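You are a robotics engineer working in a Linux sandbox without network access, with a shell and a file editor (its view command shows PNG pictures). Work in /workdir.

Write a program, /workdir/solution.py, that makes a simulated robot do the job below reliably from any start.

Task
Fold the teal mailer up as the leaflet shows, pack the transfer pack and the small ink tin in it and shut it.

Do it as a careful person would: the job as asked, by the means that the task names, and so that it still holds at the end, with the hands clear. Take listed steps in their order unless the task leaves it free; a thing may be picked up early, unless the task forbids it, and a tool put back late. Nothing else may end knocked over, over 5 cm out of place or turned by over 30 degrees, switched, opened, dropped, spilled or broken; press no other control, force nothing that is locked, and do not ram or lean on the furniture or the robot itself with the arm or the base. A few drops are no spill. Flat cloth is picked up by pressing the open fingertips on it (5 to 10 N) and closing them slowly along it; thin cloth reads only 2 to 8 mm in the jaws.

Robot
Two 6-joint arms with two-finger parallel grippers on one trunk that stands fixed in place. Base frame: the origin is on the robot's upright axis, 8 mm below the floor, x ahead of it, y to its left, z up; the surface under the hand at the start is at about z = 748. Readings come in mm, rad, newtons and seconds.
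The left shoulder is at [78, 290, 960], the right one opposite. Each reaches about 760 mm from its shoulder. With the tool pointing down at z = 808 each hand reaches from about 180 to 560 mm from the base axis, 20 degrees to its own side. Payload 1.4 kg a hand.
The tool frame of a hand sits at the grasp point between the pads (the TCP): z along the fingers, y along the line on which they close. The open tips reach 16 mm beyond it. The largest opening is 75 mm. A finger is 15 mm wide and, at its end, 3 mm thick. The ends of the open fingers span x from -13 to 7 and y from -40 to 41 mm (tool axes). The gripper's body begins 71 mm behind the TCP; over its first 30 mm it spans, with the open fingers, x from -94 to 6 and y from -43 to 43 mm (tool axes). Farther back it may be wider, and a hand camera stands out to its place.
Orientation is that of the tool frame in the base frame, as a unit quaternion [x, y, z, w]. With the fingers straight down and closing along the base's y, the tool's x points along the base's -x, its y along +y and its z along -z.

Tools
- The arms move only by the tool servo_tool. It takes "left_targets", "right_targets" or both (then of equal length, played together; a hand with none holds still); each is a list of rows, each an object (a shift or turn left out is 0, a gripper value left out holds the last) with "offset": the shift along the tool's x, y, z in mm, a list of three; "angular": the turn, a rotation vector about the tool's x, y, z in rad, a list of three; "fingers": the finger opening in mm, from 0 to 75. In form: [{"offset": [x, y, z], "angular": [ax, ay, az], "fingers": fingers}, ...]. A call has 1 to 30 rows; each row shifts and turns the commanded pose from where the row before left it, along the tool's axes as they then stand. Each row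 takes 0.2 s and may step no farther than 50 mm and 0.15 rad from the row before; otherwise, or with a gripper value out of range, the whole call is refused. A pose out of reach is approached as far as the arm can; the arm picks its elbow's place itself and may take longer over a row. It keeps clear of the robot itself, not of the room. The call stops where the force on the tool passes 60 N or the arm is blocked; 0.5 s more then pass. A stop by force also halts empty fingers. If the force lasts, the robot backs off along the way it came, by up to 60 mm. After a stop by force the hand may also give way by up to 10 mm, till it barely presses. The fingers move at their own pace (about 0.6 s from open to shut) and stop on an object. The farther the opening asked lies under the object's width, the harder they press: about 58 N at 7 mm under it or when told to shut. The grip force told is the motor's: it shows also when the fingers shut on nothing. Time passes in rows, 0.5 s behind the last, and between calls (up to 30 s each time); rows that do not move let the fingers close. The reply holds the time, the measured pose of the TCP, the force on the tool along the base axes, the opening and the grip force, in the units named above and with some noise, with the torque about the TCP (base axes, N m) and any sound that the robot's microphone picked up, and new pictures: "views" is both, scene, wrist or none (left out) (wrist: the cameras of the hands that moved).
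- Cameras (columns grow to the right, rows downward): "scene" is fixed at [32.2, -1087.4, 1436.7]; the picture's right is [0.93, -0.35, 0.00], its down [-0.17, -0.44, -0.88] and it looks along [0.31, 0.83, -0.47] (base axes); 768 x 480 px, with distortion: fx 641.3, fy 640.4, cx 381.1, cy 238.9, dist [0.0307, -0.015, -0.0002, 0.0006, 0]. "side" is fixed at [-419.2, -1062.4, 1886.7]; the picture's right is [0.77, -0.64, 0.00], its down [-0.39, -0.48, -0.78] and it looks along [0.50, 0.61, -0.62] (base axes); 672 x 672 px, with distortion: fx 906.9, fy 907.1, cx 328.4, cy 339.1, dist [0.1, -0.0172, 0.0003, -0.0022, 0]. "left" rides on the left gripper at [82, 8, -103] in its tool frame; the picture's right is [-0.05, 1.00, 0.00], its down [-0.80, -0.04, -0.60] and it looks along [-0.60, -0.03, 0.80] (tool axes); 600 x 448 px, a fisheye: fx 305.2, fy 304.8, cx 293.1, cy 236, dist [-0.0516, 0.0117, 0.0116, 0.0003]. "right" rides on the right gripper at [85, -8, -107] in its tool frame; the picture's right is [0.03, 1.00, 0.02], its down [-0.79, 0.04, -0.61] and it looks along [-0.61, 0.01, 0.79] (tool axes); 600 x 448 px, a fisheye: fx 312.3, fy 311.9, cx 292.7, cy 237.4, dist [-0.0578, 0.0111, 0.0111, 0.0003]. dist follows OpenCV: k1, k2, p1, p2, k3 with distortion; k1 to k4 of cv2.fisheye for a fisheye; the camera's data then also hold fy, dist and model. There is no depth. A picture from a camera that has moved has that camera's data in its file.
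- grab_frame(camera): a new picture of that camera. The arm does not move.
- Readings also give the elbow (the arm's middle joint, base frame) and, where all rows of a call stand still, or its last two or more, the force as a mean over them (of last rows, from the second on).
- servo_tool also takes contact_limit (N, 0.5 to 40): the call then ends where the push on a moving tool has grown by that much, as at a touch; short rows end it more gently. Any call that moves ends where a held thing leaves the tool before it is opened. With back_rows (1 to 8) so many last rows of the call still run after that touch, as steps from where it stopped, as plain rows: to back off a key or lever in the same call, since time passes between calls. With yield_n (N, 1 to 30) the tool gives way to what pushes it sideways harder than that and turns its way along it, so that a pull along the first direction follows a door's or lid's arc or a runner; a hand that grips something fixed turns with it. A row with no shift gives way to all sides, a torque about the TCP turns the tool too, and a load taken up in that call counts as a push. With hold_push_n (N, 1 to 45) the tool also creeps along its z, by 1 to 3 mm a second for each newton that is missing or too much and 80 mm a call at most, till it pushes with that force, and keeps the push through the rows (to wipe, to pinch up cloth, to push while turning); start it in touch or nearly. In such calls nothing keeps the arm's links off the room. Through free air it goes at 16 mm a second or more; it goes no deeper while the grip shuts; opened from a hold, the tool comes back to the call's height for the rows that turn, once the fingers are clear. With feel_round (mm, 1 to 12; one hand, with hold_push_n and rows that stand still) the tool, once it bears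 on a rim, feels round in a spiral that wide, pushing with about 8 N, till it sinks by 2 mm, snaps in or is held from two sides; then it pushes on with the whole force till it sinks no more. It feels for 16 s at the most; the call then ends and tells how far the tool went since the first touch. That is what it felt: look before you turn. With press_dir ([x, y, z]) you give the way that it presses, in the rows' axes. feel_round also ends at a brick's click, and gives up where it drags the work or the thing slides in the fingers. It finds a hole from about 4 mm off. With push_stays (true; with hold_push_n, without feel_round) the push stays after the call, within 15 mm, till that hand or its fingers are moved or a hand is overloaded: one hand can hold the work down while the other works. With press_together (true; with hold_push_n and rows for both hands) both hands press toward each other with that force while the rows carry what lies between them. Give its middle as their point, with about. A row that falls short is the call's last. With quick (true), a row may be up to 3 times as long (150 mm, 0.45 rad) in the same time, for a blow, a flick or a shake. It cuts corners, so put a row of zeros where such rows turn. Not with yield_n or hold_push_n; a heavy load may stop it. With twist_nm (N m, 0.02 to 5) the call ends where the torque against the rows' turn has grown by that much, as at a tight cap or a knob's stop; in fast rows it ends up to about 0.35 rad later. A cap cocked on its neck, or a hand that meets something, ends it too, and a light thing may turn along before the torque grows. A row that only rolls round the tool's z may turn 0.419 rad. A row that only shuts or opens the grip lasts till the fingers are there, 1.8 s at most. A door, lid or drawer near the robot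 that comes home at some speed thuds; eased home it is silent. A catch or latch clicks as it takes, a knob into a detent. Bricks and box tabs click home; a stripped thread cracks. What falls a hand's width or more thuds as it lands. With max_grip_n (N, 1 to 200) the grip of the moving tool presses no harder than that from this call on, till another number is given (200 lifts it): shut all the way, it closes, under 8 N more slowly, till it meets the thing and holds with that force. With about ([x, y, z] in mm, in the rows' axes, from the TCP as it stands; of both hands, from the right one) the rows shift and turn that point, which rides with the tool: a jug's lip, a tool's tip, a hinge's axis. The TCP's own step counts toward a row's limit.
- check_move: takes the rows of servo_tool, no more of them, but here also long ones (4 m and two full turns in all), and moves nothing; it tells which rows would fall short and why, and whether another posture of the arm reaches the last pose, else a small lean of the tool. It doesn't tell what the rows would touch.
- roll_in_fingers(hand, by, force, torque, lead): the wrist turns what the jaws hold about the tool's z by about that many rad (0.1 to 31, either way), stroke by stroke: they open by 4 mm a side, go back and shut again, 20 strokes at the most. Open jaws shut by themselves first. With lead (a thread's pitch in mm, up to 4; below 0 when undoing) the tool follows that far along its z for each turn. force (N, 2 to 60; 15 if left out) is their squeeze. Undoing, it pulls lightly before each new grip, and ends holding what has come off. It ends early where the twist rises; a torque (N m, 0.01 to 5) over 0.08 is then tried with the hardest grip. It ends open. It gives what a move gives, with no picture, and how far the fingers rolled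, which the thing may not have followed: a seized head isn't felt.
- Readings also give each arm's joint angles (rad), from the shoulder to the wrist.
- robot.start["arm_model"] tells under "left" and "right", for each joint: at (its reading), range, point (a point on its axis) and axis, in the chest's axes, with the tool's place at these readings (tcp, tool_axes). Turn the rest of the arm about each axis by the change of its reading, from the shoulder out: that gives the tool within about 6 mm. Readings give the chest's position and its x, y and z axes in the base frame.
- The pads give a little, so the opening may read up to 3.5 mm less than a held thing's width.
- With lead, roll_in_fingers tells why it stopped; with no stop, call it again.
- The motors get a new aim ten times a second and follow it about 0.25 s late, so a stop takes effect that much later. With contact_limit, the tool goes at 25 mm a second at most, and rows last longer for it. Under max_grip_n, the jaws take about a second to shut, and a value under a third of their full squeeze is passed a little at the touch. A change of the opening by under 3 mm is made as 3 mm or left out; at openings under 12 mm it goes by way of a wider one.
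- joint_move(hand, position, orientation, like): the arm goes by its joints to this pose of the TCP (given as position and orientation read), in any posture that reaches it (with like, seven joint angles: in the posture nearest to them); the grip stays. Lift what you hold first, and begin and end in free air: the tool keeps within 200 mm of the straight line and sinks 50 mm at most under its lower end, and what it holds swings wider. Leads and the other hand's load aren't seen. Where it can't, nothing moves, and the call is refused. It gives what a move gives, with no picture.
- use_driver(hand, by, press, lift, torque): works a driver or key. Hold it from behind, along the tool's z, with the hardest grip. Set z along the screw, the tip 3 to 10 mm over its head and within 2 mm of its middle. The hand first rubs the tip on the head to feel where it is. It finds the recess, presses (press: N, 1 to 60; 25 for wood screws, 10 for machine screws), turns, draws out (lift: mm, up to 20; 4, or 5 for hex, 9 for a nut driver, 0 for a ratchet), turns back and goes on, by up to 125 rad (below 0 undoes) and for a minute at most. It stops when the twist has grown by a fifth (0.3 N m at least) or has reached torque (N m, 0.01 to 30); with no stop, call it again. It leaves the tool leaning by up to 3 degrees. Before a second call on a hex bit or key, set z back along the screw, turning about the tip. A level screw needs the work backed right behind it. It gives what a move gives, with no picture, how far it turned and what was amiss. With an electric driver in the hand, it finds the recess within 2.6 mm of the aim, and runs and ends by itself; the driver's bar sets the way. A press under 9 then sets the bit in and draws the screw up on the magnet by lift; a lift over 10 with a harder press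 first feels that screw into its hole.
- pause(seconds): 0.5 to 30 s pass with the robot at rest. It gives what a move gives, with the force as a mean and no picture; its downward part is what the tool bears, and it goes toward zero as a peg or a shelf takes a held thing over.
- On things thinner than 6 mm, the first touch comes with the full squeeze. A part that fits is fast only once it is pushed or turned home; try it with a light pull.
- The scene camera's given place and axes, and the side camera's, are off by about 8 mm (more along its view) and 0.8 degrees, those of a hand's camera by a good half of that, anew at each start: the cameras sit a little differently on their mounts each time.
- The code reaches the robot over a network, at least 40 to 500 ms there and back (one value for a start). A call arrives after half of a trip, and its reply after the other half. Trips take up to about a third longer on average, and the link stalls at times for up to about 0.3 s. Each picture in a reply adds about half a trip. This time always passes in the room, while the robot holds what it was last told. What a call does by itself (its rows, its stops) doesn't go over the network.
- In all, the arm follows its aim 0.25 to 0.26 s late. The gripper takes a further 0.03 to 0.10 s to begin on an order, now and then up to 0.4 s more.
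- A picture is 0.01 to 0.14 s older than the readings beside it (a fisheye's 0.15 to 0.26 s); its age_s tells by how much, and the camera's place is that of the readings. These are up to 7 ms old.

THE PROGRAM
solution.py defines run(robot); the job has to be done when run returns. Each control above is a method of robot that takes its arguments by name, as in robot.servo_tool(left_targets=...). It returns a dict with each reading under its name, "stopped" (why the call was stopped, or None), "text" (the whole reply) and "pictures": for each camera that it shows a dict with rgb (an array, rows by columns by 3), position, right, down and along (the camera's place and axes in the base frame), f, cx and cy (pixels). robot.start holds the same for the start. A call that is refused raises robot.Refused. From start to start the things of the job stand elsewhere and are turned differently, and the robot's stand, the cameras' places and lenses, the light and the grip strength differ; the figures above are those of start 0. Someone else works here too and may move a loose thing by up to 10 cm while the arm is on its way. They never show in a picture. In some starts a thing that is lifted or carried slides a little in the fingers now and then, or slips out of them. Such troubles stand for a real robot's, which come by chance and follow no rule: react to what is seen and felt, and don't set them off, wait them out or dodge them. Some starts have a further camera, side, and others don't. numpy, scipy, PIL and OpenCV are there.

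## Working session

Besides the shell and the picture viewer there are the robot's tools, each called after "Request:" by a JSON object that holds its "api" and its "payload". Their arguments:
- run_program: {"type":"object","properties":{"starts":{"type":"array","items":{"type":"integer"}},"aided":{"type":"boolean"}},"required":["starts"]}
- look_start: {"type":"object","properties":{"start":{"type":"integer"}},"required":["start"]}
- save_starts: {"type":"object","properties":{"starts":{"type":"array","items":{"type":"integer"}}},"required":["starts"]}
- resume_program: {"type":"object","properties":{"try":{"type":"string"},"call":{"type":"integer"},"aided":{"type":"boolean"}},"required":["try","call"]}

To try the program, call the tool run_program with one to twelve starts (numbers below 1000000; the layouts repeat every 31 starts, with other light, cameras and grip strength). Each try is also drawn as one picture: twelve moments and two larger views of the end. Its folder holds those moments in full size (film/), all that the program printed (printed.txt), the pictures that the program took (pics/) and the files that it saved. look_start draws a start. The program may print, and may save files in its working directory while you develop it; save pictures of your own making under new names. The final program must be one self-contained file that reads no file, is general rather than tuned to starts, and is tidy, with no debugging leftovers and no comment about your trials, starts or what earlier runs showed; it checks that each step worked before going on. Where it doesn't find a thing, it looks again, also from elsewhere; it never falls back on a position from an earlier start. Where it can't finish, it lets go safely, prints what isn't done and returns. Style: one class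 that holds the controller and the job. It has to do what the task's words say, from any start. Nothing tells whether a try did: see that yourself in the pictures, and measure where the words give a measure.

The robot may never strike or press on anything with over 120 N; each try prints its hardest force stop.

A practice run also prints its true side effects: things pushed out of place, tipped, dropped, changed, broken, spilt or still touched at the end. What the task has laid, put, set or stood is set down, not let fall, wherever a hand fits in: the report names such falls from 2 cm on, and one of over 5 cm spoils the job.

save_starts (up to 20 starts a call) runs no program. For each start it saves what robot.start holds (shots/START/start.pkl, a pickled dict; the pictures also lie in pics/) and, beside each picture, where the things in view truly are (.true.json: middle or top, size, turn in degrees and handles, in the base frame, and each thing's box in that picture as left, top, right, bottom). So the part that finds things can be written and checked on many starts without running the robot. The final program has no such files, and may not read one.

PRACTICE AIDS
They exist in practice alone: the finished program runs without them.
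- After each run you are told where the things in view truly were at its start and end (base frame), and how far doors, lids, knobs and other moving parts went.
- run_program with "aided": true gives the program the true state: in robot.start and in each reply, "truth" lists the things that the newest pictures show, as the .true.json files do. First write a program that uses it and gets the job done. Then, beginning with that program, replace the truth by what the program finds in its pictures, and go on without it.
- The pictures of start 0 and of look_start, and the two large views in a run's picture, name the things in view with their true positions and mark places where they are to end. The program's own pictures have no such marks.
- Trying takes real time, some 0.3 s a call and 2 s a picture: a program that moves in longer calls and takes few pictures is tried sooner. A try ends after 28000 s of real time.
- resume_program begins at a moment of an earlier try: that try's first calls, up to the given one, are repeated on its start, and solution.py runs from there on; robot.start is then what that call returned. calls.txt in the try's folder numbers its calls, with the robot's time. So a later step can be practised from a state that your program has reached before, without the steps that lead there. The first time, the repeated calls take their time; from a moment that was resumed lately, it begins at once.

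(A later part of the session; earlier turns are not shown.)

```bash
cd /workdir; cat src/p1_geometry.py; cat src/p20_vision.py
```

```text
"""Folds the teal mailer up, packs the transfer pack and the ink tin, and shuts it.

Lengths are in mm, forces in N. The mailer's frame has its origin in the middle
of the floor panel: x along the width, y toward the lid, z up.
"""
import re
from collections import namedtuple
from contextlib import suppress

import cv2
import numpy as np
from scipy.ndimage import map_coordinates
from scipy.sparse import csr_matrix
from scipy.sparse.csgraph import dijkstra
from scipy.spatial.transform import Rotation

DEG = np.pi / 180
HANDS = ("left", "right")
UP = np.array([0.0, 0.0, 1.0])


# ------------------------------------------------------------------ poses

def rot(v):
    """Rotation matrix of a rotation vector."""
    v = np.asarray(v, float)
    a = np.sqrt(v @ v)
    if a < 1e-12:
        return np.eye(3)
    x, y, z = v / a
    k = np.array([[0, -z, y], [z, 0, -x], [-y, x, 0]])
    return np.eye(3) + np.sin(a) * k + (1 - np.cos(a)) * k @ k


def rotvec(r):
    v = np.array([r[2, 1] - r[1, 2], r[0, 2] - r[2, 0], r[1, 0] - r[0, 1]]) / 2
    s, c = np.sqrt(v @ v), (r[0, 0] + r[1, 1] + r[2, 2] - 1) / 2
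    if s < 1e-3 and c < 0:
        return Rotation.from_matrix(r[:3, :3]).as_rotvec()
    return v * (np.arctan2(s, c) / s if s > 1e-12 else 1)


def pose(r=None, p=(0, 0, 0)):
    t = np.eye(4)
    if r is not None:
        t[:3, :3] = r
    t[:3, 3] = p
    return t


def shift(x=0, y=0, z=0):
    return pose(None, (x, y, z))


def twist(x):
    return pose(rot(x[:3]), x[3:6])


def flat_pose(x, y, z, yaw):
    return pose(rot([0, 0, yaw * DEG]), (x, y, z))


def yaw_of(t):
    return np.arctan2(t[1, 0], t[0, 0]) / DEG


def inv(t):
    return pose(t[:3, :3].T, -t[:3, :3].T @ t[:3, 3])


def apply(t, p):
    return np.asarray(p, float) @ t[:3, :3].T + t[:3, 3]


def unit(v):
    v = np.asarray(v, float)
    return v / np.maximum(np.linalg.norm(v, axis=-1, keepdims=True), 1e-12)


def wrap(degrees):
    return (degrees + 180) % 360 - 180


def heading(degrees):
    return np.array([np.cos(degrees * DEG), np.sin(degrees * DEG), 0.0])


def apart(a, b):
    """How far two places of the mailer differ, at about its side walls."""
    return np.linalg.norm((a - b)[:2, 3]) + 100 * DEG * abs(wrap(yaw_of(a) - yaw_of(b)))


def blend(a, b, s):
    turn = rot(s * rotvec(a[:3, :3].T @ b[:3, :3]))
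    return pose(a[:3, :3] @ turn, a[:3, 3] + s * (b[:3, 3] - a[:3, 3]))


def aim(camera_side, lean=0, lean_to=0):
    """Tool axes: fingers down, the camera toward one heading, the wrist leant toward another."""
    x = heading(camera_side)
    return rot(lean * DEG * heading(lean_to + 90)) @ np.array([x, np.cross(-UP, x), -UP]).T


# ------------------------------------------------------------------ the arms

JOINTS = [0, 1, 3, 4, 5, 6]
TIP = shift(z=16)                                   # from the TCP to the fingers' ends
STIFFNESS = np.array([80, 80, 80, 17, 17, 14]) * 1e3  # N mm per rad
FRICTION_LAG = np.array([0.003, 0.012, 0.006, 0.004, 0.006, 0.006])
RANGE_MARGIN = np.c_[[0.04, 0.04, 0.5, 0.04, 0.04, 0.04], [-0.04] * 6]    # the elbow is never quite stretched
TRUNK = ((158, 780, 843), (132, 692, 780), (182, 0, 692))    # its parts' fronts, bottoms and tops, with some room
LINK_MASS = np.array([1.4, 1.0, 0.47, 0.4, 0.6])
# An arm's errors: joint offsets (6), sag per N m (4), its mount (6), its camera's mount (6).
ERROR_MEAN = np.r_[np.zeros(6), np.array([0.08, 0.1, 0.65, 0.8]) * DEG, np.zeros(12)]
ERROR_SPREAD = np.r_[[2 * DEG] * 6, np.array([0.07, 0.1, 0.2, 0.4]) * DEG,
                     np.array([0.4, 0.5, 0.01]) * DEG, [10.0, 8.0, 6.0], [0.3 * DEG] * 3, [2.5, 2.5, 5.0]]


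def arm_chain(start, hand):
    m, chest = start["arm_model"][hand], np.array(start["chest position"])
    u, _, vt = np.linalg.svd(np.array(m["tool_axes"]).T)
    return {"at": np.array(m["at"])[JOINTS], "range": np.array(m["range"])[JOINTS] + RANGE_MARGIN,
            "point": np.array(m["point"])[JOINTS] + chest, "axis": unit(np.array(m["axis"])[JOINTS]),
            "tip": pose(u @ vt, np.array(m["tcp"]) + chest) @ TIP}


def forward(chain, q):
    """Pose of the fingertips, with a point on and the direction of each joint's axis."""
    r, p, points, axes = np.eye(3), np.zeros(3), [], []
    for axis, point, angle in zip(chain["axis"], chain["point"], q - chain["at"]):
        points.append(r @ point + p)
        axes.append(r @ axis)
        turn = rot(axis * angle)
        p, r = p + r @ (point - turn @ point), r @ turn
    return pose(r, p) @ chain["tip"], np.array(points), np.array(axes)


def inverse(chain, goal, q, steps=25):
    """Joint angles near q for a fingertip pose, and by how much they miss it."""
    q = np.array(q, float)
    for _ in range(steps):
        t, points, axes = forward(chain, q)
        e = np.r_[goal[:3, 3] - t[:3, 3], 200 * rotvec(goal[:3, :3] @ t[:3, :3].T)]
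        if e @ e < 2e-3:
            break
        j = np.r_[np.cross(axes, t[:3, 3] - points).T, 200 * axes.T]
        d = np.linalg.solve(j.T @ j + 10 * np.eye(6), j.T @ e)
        q = np.clip(q + d * min(1, 0.5 / max(np.abs(d).max(), 1e-9)), *chain["range"].T)
    return q, np.sqrt(e @ e)


def joint_error(chain, errors, q):
    """How far the links stand from the motors' readings: offsets, and sag under their weight."""
    t, p, a = forward(chain, q)
    centres = np.array([(p[1] + p[2]) / 2, (p[2] + p[3]) / 2, (p[3] + p[4]) / 2, p[5], apply(t, [-44, 0, -116])])
    torque = [9.81e-3 * (LINK_MASS[j - 1:] @ (centres[j - 1:] - p[j])) @ [a[j][1], -a[j][0], 0] for j in range(1, 5)]
    return errors[:6] + np.r_[0, errors[6:10] * torque, 0]


def true_tip(chain, errors, q):
    return twist(errors[10:16]) @ forward(chain, q + joint_error(chain, errors, q))[0]


def finger_hull(side, opening):
    """Corners of one finger in the fingertips' frame."""
    corners = [(7, 0, 0), (-7, 0, 0), (7, 4, 0), (-7, 4, 0), (10, 0, -82), (-60, 0, -82), (-50, 0, -58),
               (10, 22, -62), (10, 22, -82), (-60, 22, -82)]
    return np.array([(x, side * (y + opening / 2), z) for x, y, z in corners], float)


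def arm_balls(chain, q):
    """Balls (x, y, z, radius) that cover an arm from the elbow to the root of the fingers."""
    t, p, a = forward(chain, q)
    body = [(x, y, -96, 24) for x in (-10, -44, -78) for y in (-28, 28)]
    body += [(-44, 0, -130, 33), (-44, 0, -165, 33), (-44, 0, -195, 35), (15, 0, -130, 12), (50, 0, -130, 12)]
    body = np.array(body + [(93, 0, -130, 24)], float)
    links = [(*(p[3] + s * (p[2] - p[3])), 40) for s in np.linspace(0, 1, 7)] + [(*p[4], 42)]
    return np.r_[links, np.c_[apply(t, body[:, :3]), body[:, 3]]]


def meets_trunk(chain, q):
    """Whether the robot would turn an aim down for being too near its own trunk."""
    x, _, z, radius = arm_balls(chain, q).T
    return any(((x - radius < front) & (z + radius > low) & (z - radius < high)).any() for front, low, high in TRUNK)


# ------------------------------------------------------------------ the mailer

HALF_CARD = 1.5
WALL = 63.0


def die_line():
    """The blank's panels: name -> (parent, point on the crease, crease direction, outline)."""
    def both(half):
        return half + [(-x, y) for x, y in half[::-1]]

    panels = {
        "floor": (None, (0, 61.4), (-1, 0), both([(103.2, -61.4), (103.2, 61.4)])),
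        "front": ("floor", (0, -61.4), (-1, 0), both([(99.8, -124.4), (99.8, -61.4)])),
        "back": ("floor", (0, 61.4), (1, 0), both([(99.8, 61.4), (99.8, 124.5)])),
        "lid": ("back", (0, 124.5), (1, 0), both([(92, 124.5), (92, 244.2)])),
        "tuck": ("lid", (0, 244.2), (1, 0), both([(88.5, 244.2), (88.5, 284), (84, 296), (72, 301)])),
    }
    ear = [(99.8, 64.5), (153, 64.5), (157, 68), (157, 106.5), (131, 120), (99.8, 122.5)]
    beside = {
        "outer": ("floor", 103.2, [(103.2, -61.4), (166.2, -61.4), (166.2, 61.4), (103.2, 61.4)]),
        "top": ("outer", 166.2, [(166.2, -58), (172.9, -58), (172.9, 58), (166.2, 58)]),
        "inner": ("top", 172.9, [(172.9, -58), (234, -55), (234, 55), (172.9, 58)]),
        "front ear": ("front", 99.8, [(x, -y) for x, y in ear[::-1]]),
        "back ear": ("back", 99.8, ear),
        "wing": ("lid", 92, [(92, 128), (105, 132), (118, 141.5), (132, 157), (146.5, 178), (146.5, 220), (92, 238)]),
    }
    for side, s in (("left", -1), ("right", 1)):
        for name, (parent, crease, outline) in beside.items():
            parent = f"{side} {parent}" if parent in beside else parent
            panels[f"{side} {name}"] = (parent, (s * crease, 0), (0, -s), [(s * x, y) for x, y in outline[::s]])
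    return {name: (parent, np.array([*point, 0.0]), np.array([*axis, 0.0]), np.array(outline, float))
            for name, (parent, point, axis, outline) in panels.items()}


PANELS = die_line()
FLAT = dict.fromkeys(PANELS, 0.0)


def panel_poses(floor, angles):
    """For each panel, the pose that takes it from the flat blank to where it stands. The floor can tip backward."""
    poses = {}
    for name, (parent, point, axis, _) in PANELS.items():
        r = rot(axis * angles[name] * DEG)
        poses[name] = poses.get(parent, floor) @ pose(r, point - r @ point)
    return poses


def placed(panel, point, angles):
    """Where a point of the flat blank gets to, in the mailer's frame, with some creases bent."""
    return apply(panel_poses(np.eye(4), {**FLAT, **angles})[panel], point)


def edge_samples(step=5.0):
    """Points along all panels' edges, in the flat blank: panel number, point, outward direction."""
    rows = []
    for k, (_, _, _, outline) in enumerate(PANELS.values()):
        for a, b in zip(outline, np.roll(outline, -1, 0)):
            length, t = np.linalg.norm(b - a), unit(b - a)
            if length > 10:
                rows += [(k, *(a + t * s), 0, t[1], -t[0], 0) for s in np.linspace(3, length - 3, int(length / step))]
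    rows = np.array(rows)
    notch = (np.abs(rows[:, 1]) < 13) & (rows[:, 2] < -120)
    tab = (np.abs(rows[:, 1]) > 233) & (np.abs(np.abs(rows[:, 2]) - 31.5) < 12)
    rows = rows[~notch & ~tab]
    return rows[:, 0].astype(int), rows[:, 1:4], rows[:, 4:7]


EDGE_PANEL, EDGE_POINT, EDGE_OUT = edge_samples()


def card_depth(poses, eye, points):
    """Where the rays from the eye through the points first meet card, as a share of the way."""
    depth = np.full(len(points), np.inf)
    for name, t in poses.items():
        outline = PANELS[name][3]
        o, d = apply(inv(t), eye), (points - eye) @ t[:3, :3]
        s = (np.sign(o[2]) * HALF_CARD - o[2]) / np.where(np.abs(d[:, 2]) < 1e-6, 1e-6, d[:, 2])
        hit = o[:2] + s[:, None] * d[:, :2]
        along = np.roll(outline, -1, 0) - outline
        out = np.c_[along[:, 1], -along[:, 0]]
        inside = (hit @ out.T <= (outline * out).sum(1)).all(1) & (s > 0)
        depth = np.where(inside, np.minimum(depth, s), depth)
    return depth


# ------------------------------------------------------------------ pictures

AGAINST_ROOM, CUT_EDGE, SHADE_STEP = range(3)         # how a panel's edge shows
GRID_CORNER, CELL = np.array([0.0, -850.0]), 6.0      # the grid in which the table is charted


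def camera_pose(picture):
    u, _, vt = np.linalg.svd(np.array([picture["right"], picture["down"], picture["along"]], float).T)
    return pose(u @ vt, picture["position"])


def project(view, points, camera=None):
    c = apply(inv(view["pose"] if camera is None else camera), points)
    d = view["dist"]
    if view["model"] == "fisheye":
        r = np.maximum(np.hypot(c[..., 0], c[..., 1]), 1e-9)
        angle = np.arctan2(r, c[..., 2])
        a2 = np.minimum(angle, 1.4) ** 2
        scale = angle * (1 + a2 * (d[0] + a2 * (d[1] + a2 * (d[2] + a2 * d[3])))) / r
        x, y = c[..., 0] * scale, c[..., 1] * scale
    else:
        z = np.maximum(c[..., 2], 1.0)
        a, b = c[..., 0] / z, c[..., 1] / z
        r2 = np.minimum(a * a + b * b, 1.5)
        k = 1 + r2 * (d[0] + r2 * (d[1] + r2 * d[4]))
        x = a * k + 2 * d[2] * a * b + d[3] * (r2 + 2 * a * a)
        y = b * k + d[2] * (r2 + 2 * b * b) + 2 * d[3] * a * b
    return np.clip(np.stack([view["f"] * x + view["cx"], view["fy"] * y + view["cy"]], -1), -1e4, 1e4)


def sample(image, uv):
    """Values of an image at an array of pixel positions; zero outside it."""
    grid = uv.astype(np.float32).reshape(len(uv), -1, 2)
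    return cv2.remap(image, grid[..., 0], grid[..., 1], cv2.INTER_LINEAR).reshape(uv.shape[:-1] + image.shape[2:])


def white_balance(picture):
    """Gains that take out a hand camera's colour cast, going by the grey gripper at the bottom of its picture."""
    grey = picture["rgb"][-53:-8, 230:370].reshape(-1, 3).astype(np.float32)
    gains = (1.02, 1.0, 0.95) / (1 + grey[grey.sum(1) <= np.percentile(grey.sum(1), 90)].mean(0))
    return gains / gains.mean()


def make_view(picture, gains, camera, hulls=(), balls=()):
    """A picture ready for measuring: its colours, its tealness, and where the robot doesn't hide it."""
    view = {k: picture[k] for k in ("f", "fy", "cx", "cy", "dist", "model")}
    rgb = cv2.GaussianBlur((picture["rgb"] * gains).astype(np.float32), (0, 0), 0.7)
    chroma = rgb[..., 1] + rgb[..., 2] - 2 * rgb[..., 0]
    view.update(pose=camera, rgb=rgb, chroma=chroma, teal=chroma / (rgb.sum(-1) + 20))
    clear = np.zeros(rgb.shape[:2], np.uint8)
    clear[3:-3, 3:-3] = 1
    if view["model"] == "fisheye":
        rows, columns = np.indices(clear.shape)
        clear[np.hypot(columns - view["cx"], rows - view["cy"]) > 1.02 * view["f"]] = 0
    for hull in hulls:
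        dense = np.concatenate([(s * hull[:, None] + (1 - s) * hull[None]).reshape(-1, 3) for s in (0.25, 0.5)])
        cv2.fillConvexPoly(clear, cv2.convexHull(project(view, dense).astype(np.int32)), 0)
    for *centre, radius in balls:
        ahead = apply(inv(camera), centre)
        if ahead[2] > 0:
            u, v = project(view, centre)
            cv2.circle(clear, (int(u), int(v)), int(view["f"] * np.arcsin(min(1, radius / np.linalg.norm(ahead)))), 0, -1)
    view["clear"] = cv2.erode(clear, np.ones((11, 11), np.uint8)).astype(np.float32)
    view["evidence"] = view["clear"] * np.where(view["teal"] > 0.24, 1, np.where(rgb.sum(-1) > 230, -1, -0.4)).astype(np.float32)
    return view


def outline_in(view, poses, numbers=np.arange(len(EDGE_PANEL))):
    """The edge samples that should show: numbers, points in the blank, pixels, normals, and how each shows."""
    eye = view["pose"][:3, 3]
    t = np.array(list(poses.values()))[EDGE_PANEL[numbers]]
    back = eye - np.einsum("nij,nj->ni", t[:, :3, :3], EDGE_POINT[numbers]) - t[:, :3, 3]
    distance, facing = np.linalg.norm(back, axis=1), (unit(back) * t[:, :3, 2]).sum(1)
    local = EDGE_POINT[numbers] + np.sign(facing)[:, None] * HALF_CARD * UP
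    points = np.einsum("nij,nj->ni", t[:, :3, :3], local) + t[:, :3, 3]
    out = np.einsum("nij,nj->ni", t[:, :3, :3], EDGE_OUT[numbers])
    along = np.cross(t[:, :3, 2], out)
    aside = unit(np.cross(along, points - eye))
    aside *= (np.sign((aside * out).sum(1)) * distance / view["f"])[:, None]
    probes = np.r_[points - 2.5 * aside, points + 0.7 * aside, points + 3 * aside + 2 * unit(aside)]
    within, *beyond = (card_depth(poses, eye, probes).reshape(3, -1) - 1) * distance
    kind = np.where(np.min(beyond, 0) == np.inf, AGAINST_ROOM, np.where((unit(back) * out).sum(1) > 0.25, CUT_EDGE, SHADE_STEP))
    shown = (np.abs(facing) > 0.12) & (np.min(beyond, 0) > 12) & (np.abs(within) < np.where(kind == AGAINST_ROOM, np.inf, 14))
    uv = project(view, points)
    tangent = project(view, points + along) - uv
    normal = unit(np.c_[tangent[:, 1], -tangent[:, 0]])
    normal *= np.sign(((project(view, points + aside) - uv) * normal).sum(1))[:, None]
    shown &= sample(view["clear"], uv) > 0.99
    return numbers[shown], local[shown], uv[shown], normal[shown], kind[shown]


def find_edges(view, uv, normal, kind, reach):
    """Along each normal, the offset in pixels to where a panel's teal ends; NaN where it doesn't."""
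    if not len(uv):
        return np.zeros(0)
    s, kind = np.arange(-reach - 3, reach + 3.01, 0.5), kind[:, None]
    grid = uv[:, None] + s[None, :, None] * normal[:, None]
    teal, chroma, clear = (sample(view[k], grid) for k in ("teal", "chroma", "clear"))
    drop = chroma[:, 5:-7] - chroma[:, 7:-5]
    drop = np.where(kind == SHADE_STEP, np.abs(drop), drop)
    ends = np.where(kind == AGAINST_ROOM, teal[:, 12:] < 0.45 * teal[:, :-12],
                    (drop > 3 + 0.08 * chroma[:, 6:-6]) & (np.abs(s[6:-6]) <= 5))
    score = drop * ends * (teal[:, :-12] > 0.2) * (clear[:, 12:] > 0.99) * (1 - 0.5 * np.abs(s[6:-6]) / reach)
    rows, k = np.arange(len(uv)), np.clip(score.argmax(1), 1, drop.shape[1] - 2)
    a, b, c = drop[rows, k - 1], drop[rows, k], drop[rows, k + 1]
    offset = s[k + 6] + 0.25 * np.clip((a - c) / np.minimum(a - 2 * b + c, -1e-3), -2, 2)
    return np.where(score[rows, k] > 3, offset, np.nan)


def fit_mailer(views, floor, angles, spread, loose=None, slack=(0.35, 1.6), reaches=(12, 8, 5, 3, 2)):
    """Pulls the model's outline onto the pictures' edges.

    spread: how far the floor may be off (x, y, z, yaw); loose: the same for creases, by name;
    slack: the same for each camera (degrees, mm).
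    """
    loose = loose or {}
    own = 4 + len(loose)
    sigma = np.r_[spread, list(loose.values()), np.tile([slack[0] * DEG] * 3 + [slack[1]] * 3 + [0.3], len(views))]

    def state(z):
        x = z * sigma
        bent = {**angles, **{name: angles[name] + a for name, a in zip(loose, x[4:own])}}
        rest = x[own:].reshape(-1, 7)
        return floor @ flat_pose(*x[:4]), bent, [v["pose"] @ twist(r) for v, r in zip(views, rest)], rest[:, 6]

    def misses(z, found):
        where, bent, cameras, bleed = state(z)
        poses = np.array(list(panel_poses(where, bent).values()))
        parts = []
        for view, camera, b, (numbers, local, target, normal) in zip(views, cameras, bleed, found):
            t = poses[EDGE_PANEL[numbers]]
            points = np.einsum("nij,nj->ni", t[:, :3, :3], local) + t[:, :3, 3]
            parts.append(((project(view, points, camera) - target) * normal).sum(1) + b)
        return np.concatenate(parts)

    z, eye = np.zeros(len(sigma)), np.eye(len(sigma))
    for reach in reaches:
        where, bent, cameras, _ = state(z)
        poses, found, expected = panel_poses(where, bent), [], []
        for view, camera in zip(views, cameras):
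            numbers, local, uv, normal, kind = outline_in({**view, "pose": camera}, poses)
            offset = find_edges(view, uv, normal, kind, reach)
            ok = np.isfinite(offset)
            found.append((numbers[ok], local[ok], uv[ok] + offset[ok, None] * normal[ok], normal[ok]))
            expected.append(numbers[ok | (kind != SHADE_STEP)])
        scale = max(0.7, reach / 4)
        for _ in range(3):
            r = misses(z, found)
            j = np.array([(misses(z + 1e-3 * e, found) - r) / 1e-3 for e in eye]).T
            step = np.zeros(len(z))
            for _ in range(4):
                w = 1 / (scale ** 2 + (r + j @ step) ** 2) / 2
                information = j.T @ (j * w[:, None]) + eye
                step = -np.linalg.solve(information, j.T @ (w * r) + z)
            z = z + step
    where, bent, cameras, _ = state(z)
    matched = np.concatenate([f[0] for f in found])[np.abs(misses(z, found)) < 1.6]
    hits, due = (np.bincount(EDGE_PANEL[n], minlength=len(PANELS)) for n in (matched, np.concatenate(expected)))
    covariance = np.linalg.inv(information) * np.outer(sigma, sigma)
    return {"floor": where, "angles": bent, "cameras": cameras, "covariance": covariance,
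            "hits": dict(zip(PANELS, hits)), "due": dict(zip(PANELS, due)),
            "count": hits.sum(), "share": hits.sum() / max(due.sum(), 1)}


def table_grid(z, cell):
    """Points of the table's plane in front of the robot, rows along x and columns along y."""
    x, y = np.meshgrid(np.arange(0, 1100, cell), np.arange(0, 1600, cell), indexing="ij")
    return np.stack([x + GRID_CORNER[0], y + GRID_CORNER[1], np.full(x.shape, z)], -1)


def search_blank(view, z):
    """The flat blank's best rough place in a picture, and how much of it is seen there (0 to 1)."""
    grid, half = table_grid(z, CELL), 54
    evidence = np.pad(sample(view["evidence"], project(view, grid)), half)
    best = (0.0, None)
    for yaw in range(0, 360, 4):
        shape = np.zeros((2 * half + 1,) * 2, np.float32)
        for _, _, _, outline in PANELS.values():
            corners = outline @ rot([0, 0, yaw * DEG])[:2, :2].T / CELL + half
            cv2.fillConvexPoly(shape, np.round(corners[:, ::-1] * 16).astype(np.int32), 1.0, shift=4)
        _, score, _, (column, row) = cv2.minMaxLoc(cv2.matchTemplate(evidence, shape / shape.sum(), cv2.TM_CCORR))
        if score > best[0]:
            best = (score, flat_pose(*grid[row, column], yaw))
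    return best[::-1]


def sight_blank(view, floor, rough):
    """The camera's pose in the flat blank's frame, with a weight matrix; None if the blank doesn't fit."""
    fit = fit_mailer([view], floor, dict.fromkeys(PANELS, 0.0), [1e-3] * 4, slack=(4, 25),
                     reaches=(30, 22, 14, 8, 5, 3, 2, 2) if rough else (16, 10, 5, 3, 2, 2))
    if fit["count"] < 70 or fit["share"] < 0.65:
        return None
    covariance = fit["covariance"][4:10, 4:10] + np.diag([(0.15 * DEG) ** 2] * 3 + [0.7 ** 2] * 3)
    return inv(floor) @ fit["cameras"][0], np.linalg.cholesky(np.linalg.inv(covariance)).T


# ------------------------------------------------------------------ the table and the things on it

Thing = namedtuple("Thing", "centre yaw length width")
PACK, TIN = "transfer pack", "small ink tin"
THING_HEIGHT = 18.0
# The ranges of length, of width, of their ratio, and of the share of that rectangle that is filled.
THING_SHAPES = {PACK: ((84, 124), (43, 69), (1.5, 2.3), (0.85, 1.01)), TIN: ((41, 68), (40, 65), (1.0, 1.2), (0.68, 0.89))}


def on_plane(view, uv, z):
    """Where the rays through a fisheye's pixels meet a level plane."""
    xy = (uv - (view["cx"], view["cy"])) / (view["f"], view["fy"])
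    angles = np.linspace(0, 1.4, 100)
    angle = np.interp(np.linalg.norm(xy, axis=1), angles * np.polyval([*view["dist"][::-1], 1], angles ** 2), angles)
    rays = np.c_[unit(xy) * np.sin(angle)[:, None], np.cos(angle)] @ view["pose"][:3, :3].T
    return view["pose"][:3, 3] + rays * (z - view["pose"][2, 3]) / np.minimum(rays[:, 2:], -0.05)


def off_table_colour(view, z):
    """How each pixel's two hues and its brightness differ from the bare table's; the table stays within 1."""
    def terms(uv):
        u, v = np.moveaxis((uv - (view["cx"], view["cy"])) / view["f"], -1, 0)
        return np.stack([np.full(u.shape, 5.0), u, v, u * u, u * v, v * v], -1)

    red, green, blue = np.moveaxis(np.log(view["rgb"] + 8), -1, 0)
    colour = np.dstack([(red - green) / 0.06, (green - blue) / 0.09, green / 1.8])
    grid = table_grid(z, 10.0).reshape(-1, 3)
    grid = grid[(np.abs(grid[:, 0] - 480) < 220) & (np.abs(grid[:, 1]) < 650) & (unit(view["pose"][:3, 3] - grid)[:, 2] > 0.4)]
    uv = project(view, grid)
    uv = uv[(sample(view["clear"], uv) > 0.99) & (sample(view["teal"], uv) < 0.1)]
    if len(uv) < 30:
        return np.zeros(colour.shape)
    seen, a, shading = sample(colour, uv), terms(uv), np.zeros((6, 3))
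    few = seen[::1 + len(seen) // 300]
    usual = few[(np.linalg.norm(few[:, None] - few, axis=2) < 0.5).sum(1).argmax()]
    for _ in range(4):
        near = np.linalg.norm(seen - usual - a @ shading, axis=1) < 0.8
        shading = np.linalg.solve(a[near].T @ a[near] + 2 * np.eye(6), a[near].T @ (seen[near] - usual))
    off = colour - usual - terms(np.dstack(np.indices(red.shape)[::-1])) @ shading
    off[..., :2] /= 1 - 1.8 * np.clip(off[..., 2:], -0.6, 0)    # shadows have a hue of their own
    return off


def disc(size):
    return cv2.getStructuringElement(cv2.MORPH_ELLIPSE, (size, size))


def recognise(outline, z):
    """The things, with their names, that an outline on the table may be."""
    centre, sides, yaw = cv2.minAreaRect(outline)
    thing = Thing(np.r_[centre, z], yaw + 90 * (sides[1] > sides[0]), max(sides), min(sides))
    shape = thing.length, thing.width, thing.length / thing.width, cv2.contourArea(outline) / np.prod(sides)
    return [(name, thing) for name, limits in THING_SHAPES.items() if all(low <= x < high for x, (low, high) in zip(shape, limits))]


def things_in(view, z):
    """The pack and the tin, where they show whole in a hand's picture, lying at a height."""
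    odd = (np.linalg.norm(off_table_colour(view, z), axis=2) > 1.05) & (view["teal"] < 0.17)
    odd = cv2.morphologyEx(odd.astype(np.uint8), cv2.MORPH_OPEN, disc(3))
    contours = cv2.findContours(cv2.morphologyEx(odd, cv2.MORPH_CLOSE, disc(5)), cv2.RETR_LIST, cv2.CHAIN_APPROX_NONE)[0]
    for contour in contours:
        if cv2.contourArea(on_plane(view, contour[:, 0], z)[:, :2].astype(np.float32)) < 14000:
            cv2.drawContours(odd, [contour], 0, 1, -1)
    count, labels, stats, _ = cv2.connectedComponentsWithStats(cv2.morphologyEx(odd, cv2.MORPH_OPEN, disc(9)))
    found = {}
    for label in np.flatnonzero((stats[:, 4] > 250) & (stats[:, 4] < 45000)):
        uv = cv2.findContours((labels == label).astype(np.uint8), cv2.RETR_EXTERNAL, cv2.CHAIN_APPROX_NONE)[0][0][:, 0]
        foot, top = (cv2.convexHull(on_plane(view, uv, z + h)[:, :2].astype(np.float32)) for h in (2, THING_HEIGHT))
        area, both = cv2.intersectConvexConvex(foot, top)
        if area > 600 and sample(view["clear"], uv).mean() > 0.9:
            for name, thing in recognise(both, z) or recognise(top, z):    # its sides may not stand out from the table
                found.setdefault(name, []).append(thing)
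    return found


def draw_blank(floors):
    """The cells of the table's grid that the flat blank covers at any of some places."""
    grid = table_grid(0, CELL)
    cells = np.zeros(grid.shape[:2], np.uint8)
    for floor in floors:
        for _, _, _, outline in PANELS.values():
            corners = (outline @ floor[:2, :2].T + floor[:2, 3] - grid[0, 0, :2]) / CELL
            cv2.fillConvexPoly(cells, np.round(corners[:, ::-1] * 16).astype(np.int32), 1, shift=4)
    return cells > 0


def distance_from(cells):
    """Each cell's distance from a region of the grid; below zero inside it."""
    outside, inside = (cv2.distanceTransform(c.astype(np.uint8), cv2.DIST_L2, cv2.DIST_MASK_PRECISE) for c in (~cells, cells))
    return np.float32(CELL) * np.where(cells, 0.5 - inside, outside - 0.5)


def look_up(chart, points):
    return map_coordinates(chart, np.moveaxis((np.asarray(points)[..., :2] - GRID_CORNER) / CELL, -1, 0), order=1, mode="nearest")


def behind_edge(grid, votes):
    """How far each cell lies behind the table's near edge: the straight line that best parts the votes for and against."""
    near, lines = (np.abs(grid[..., 1]) < 600) & (np.abs(grid[..., 0] - 350) < 250), []
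    for turn in range(-40, 41):
        depth = grid @ heading(turn)
        order = np.argsort(depth[near])
        before = np.cumsum(votes[near][order])
        lines.append((before.min(), depth - depth[near][order][before.argmin()]))
    return min(lines, key=lambda line: line[0])[1]


def chart_table(views, floor, things):
    """Two charts of the table: how far each cell is from its edge, and from whatever else stands on it."""
    grid = table_grid(floor[2, 3] - HALF_CARD, CELL)
    votes = np.zeros(grid.shape[:2])
    for view in views:
        uv, steep = project(view, grid), unit(view["pose"][:3, 3] - grid)[..., 2]
        bare = sample(np.linalg.norm(off_table_colour(view, grid[0, 0, 2]), axis=2).astype(np.float32), uv) < 1.05
        votes += np.where(bare, 1.0, -0.7) * (sample(view["clear"], uv) > 0.99) * steep ** 2
    bare = cv2.morphologyEx((votes > 0).astype(np.uint8), cv2.MORPH_CLOSE, disc(5))
    loose = distance_from(draw_blank([floor])) < 14
    for thing in things:
        loose |= np.linalg.norm(grid - thing.centre, axis=2) < thing.length / 2 + 35
    behind = behind_edge(grid, np.clip(votes, -1, 1) * ~loose)
    bare[behind < 0] = 0
    labels = cv2.connectedComponents(cv2.morphologyEx(bare | loose, cv2.MORPH_OPEN, disc(9)))[1]
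    free = labels == np.median(labels[loose])
    top = cv2.fillConvexPoly(np.zeros_like(bare), cv2.convexHull(cv2.findNonZero(bare * (free & ~loose))), 1) > 0
    return distance_from(~top), distance_from(((behind > 70) & ~free) | (grid[..., 0] < 100))
```

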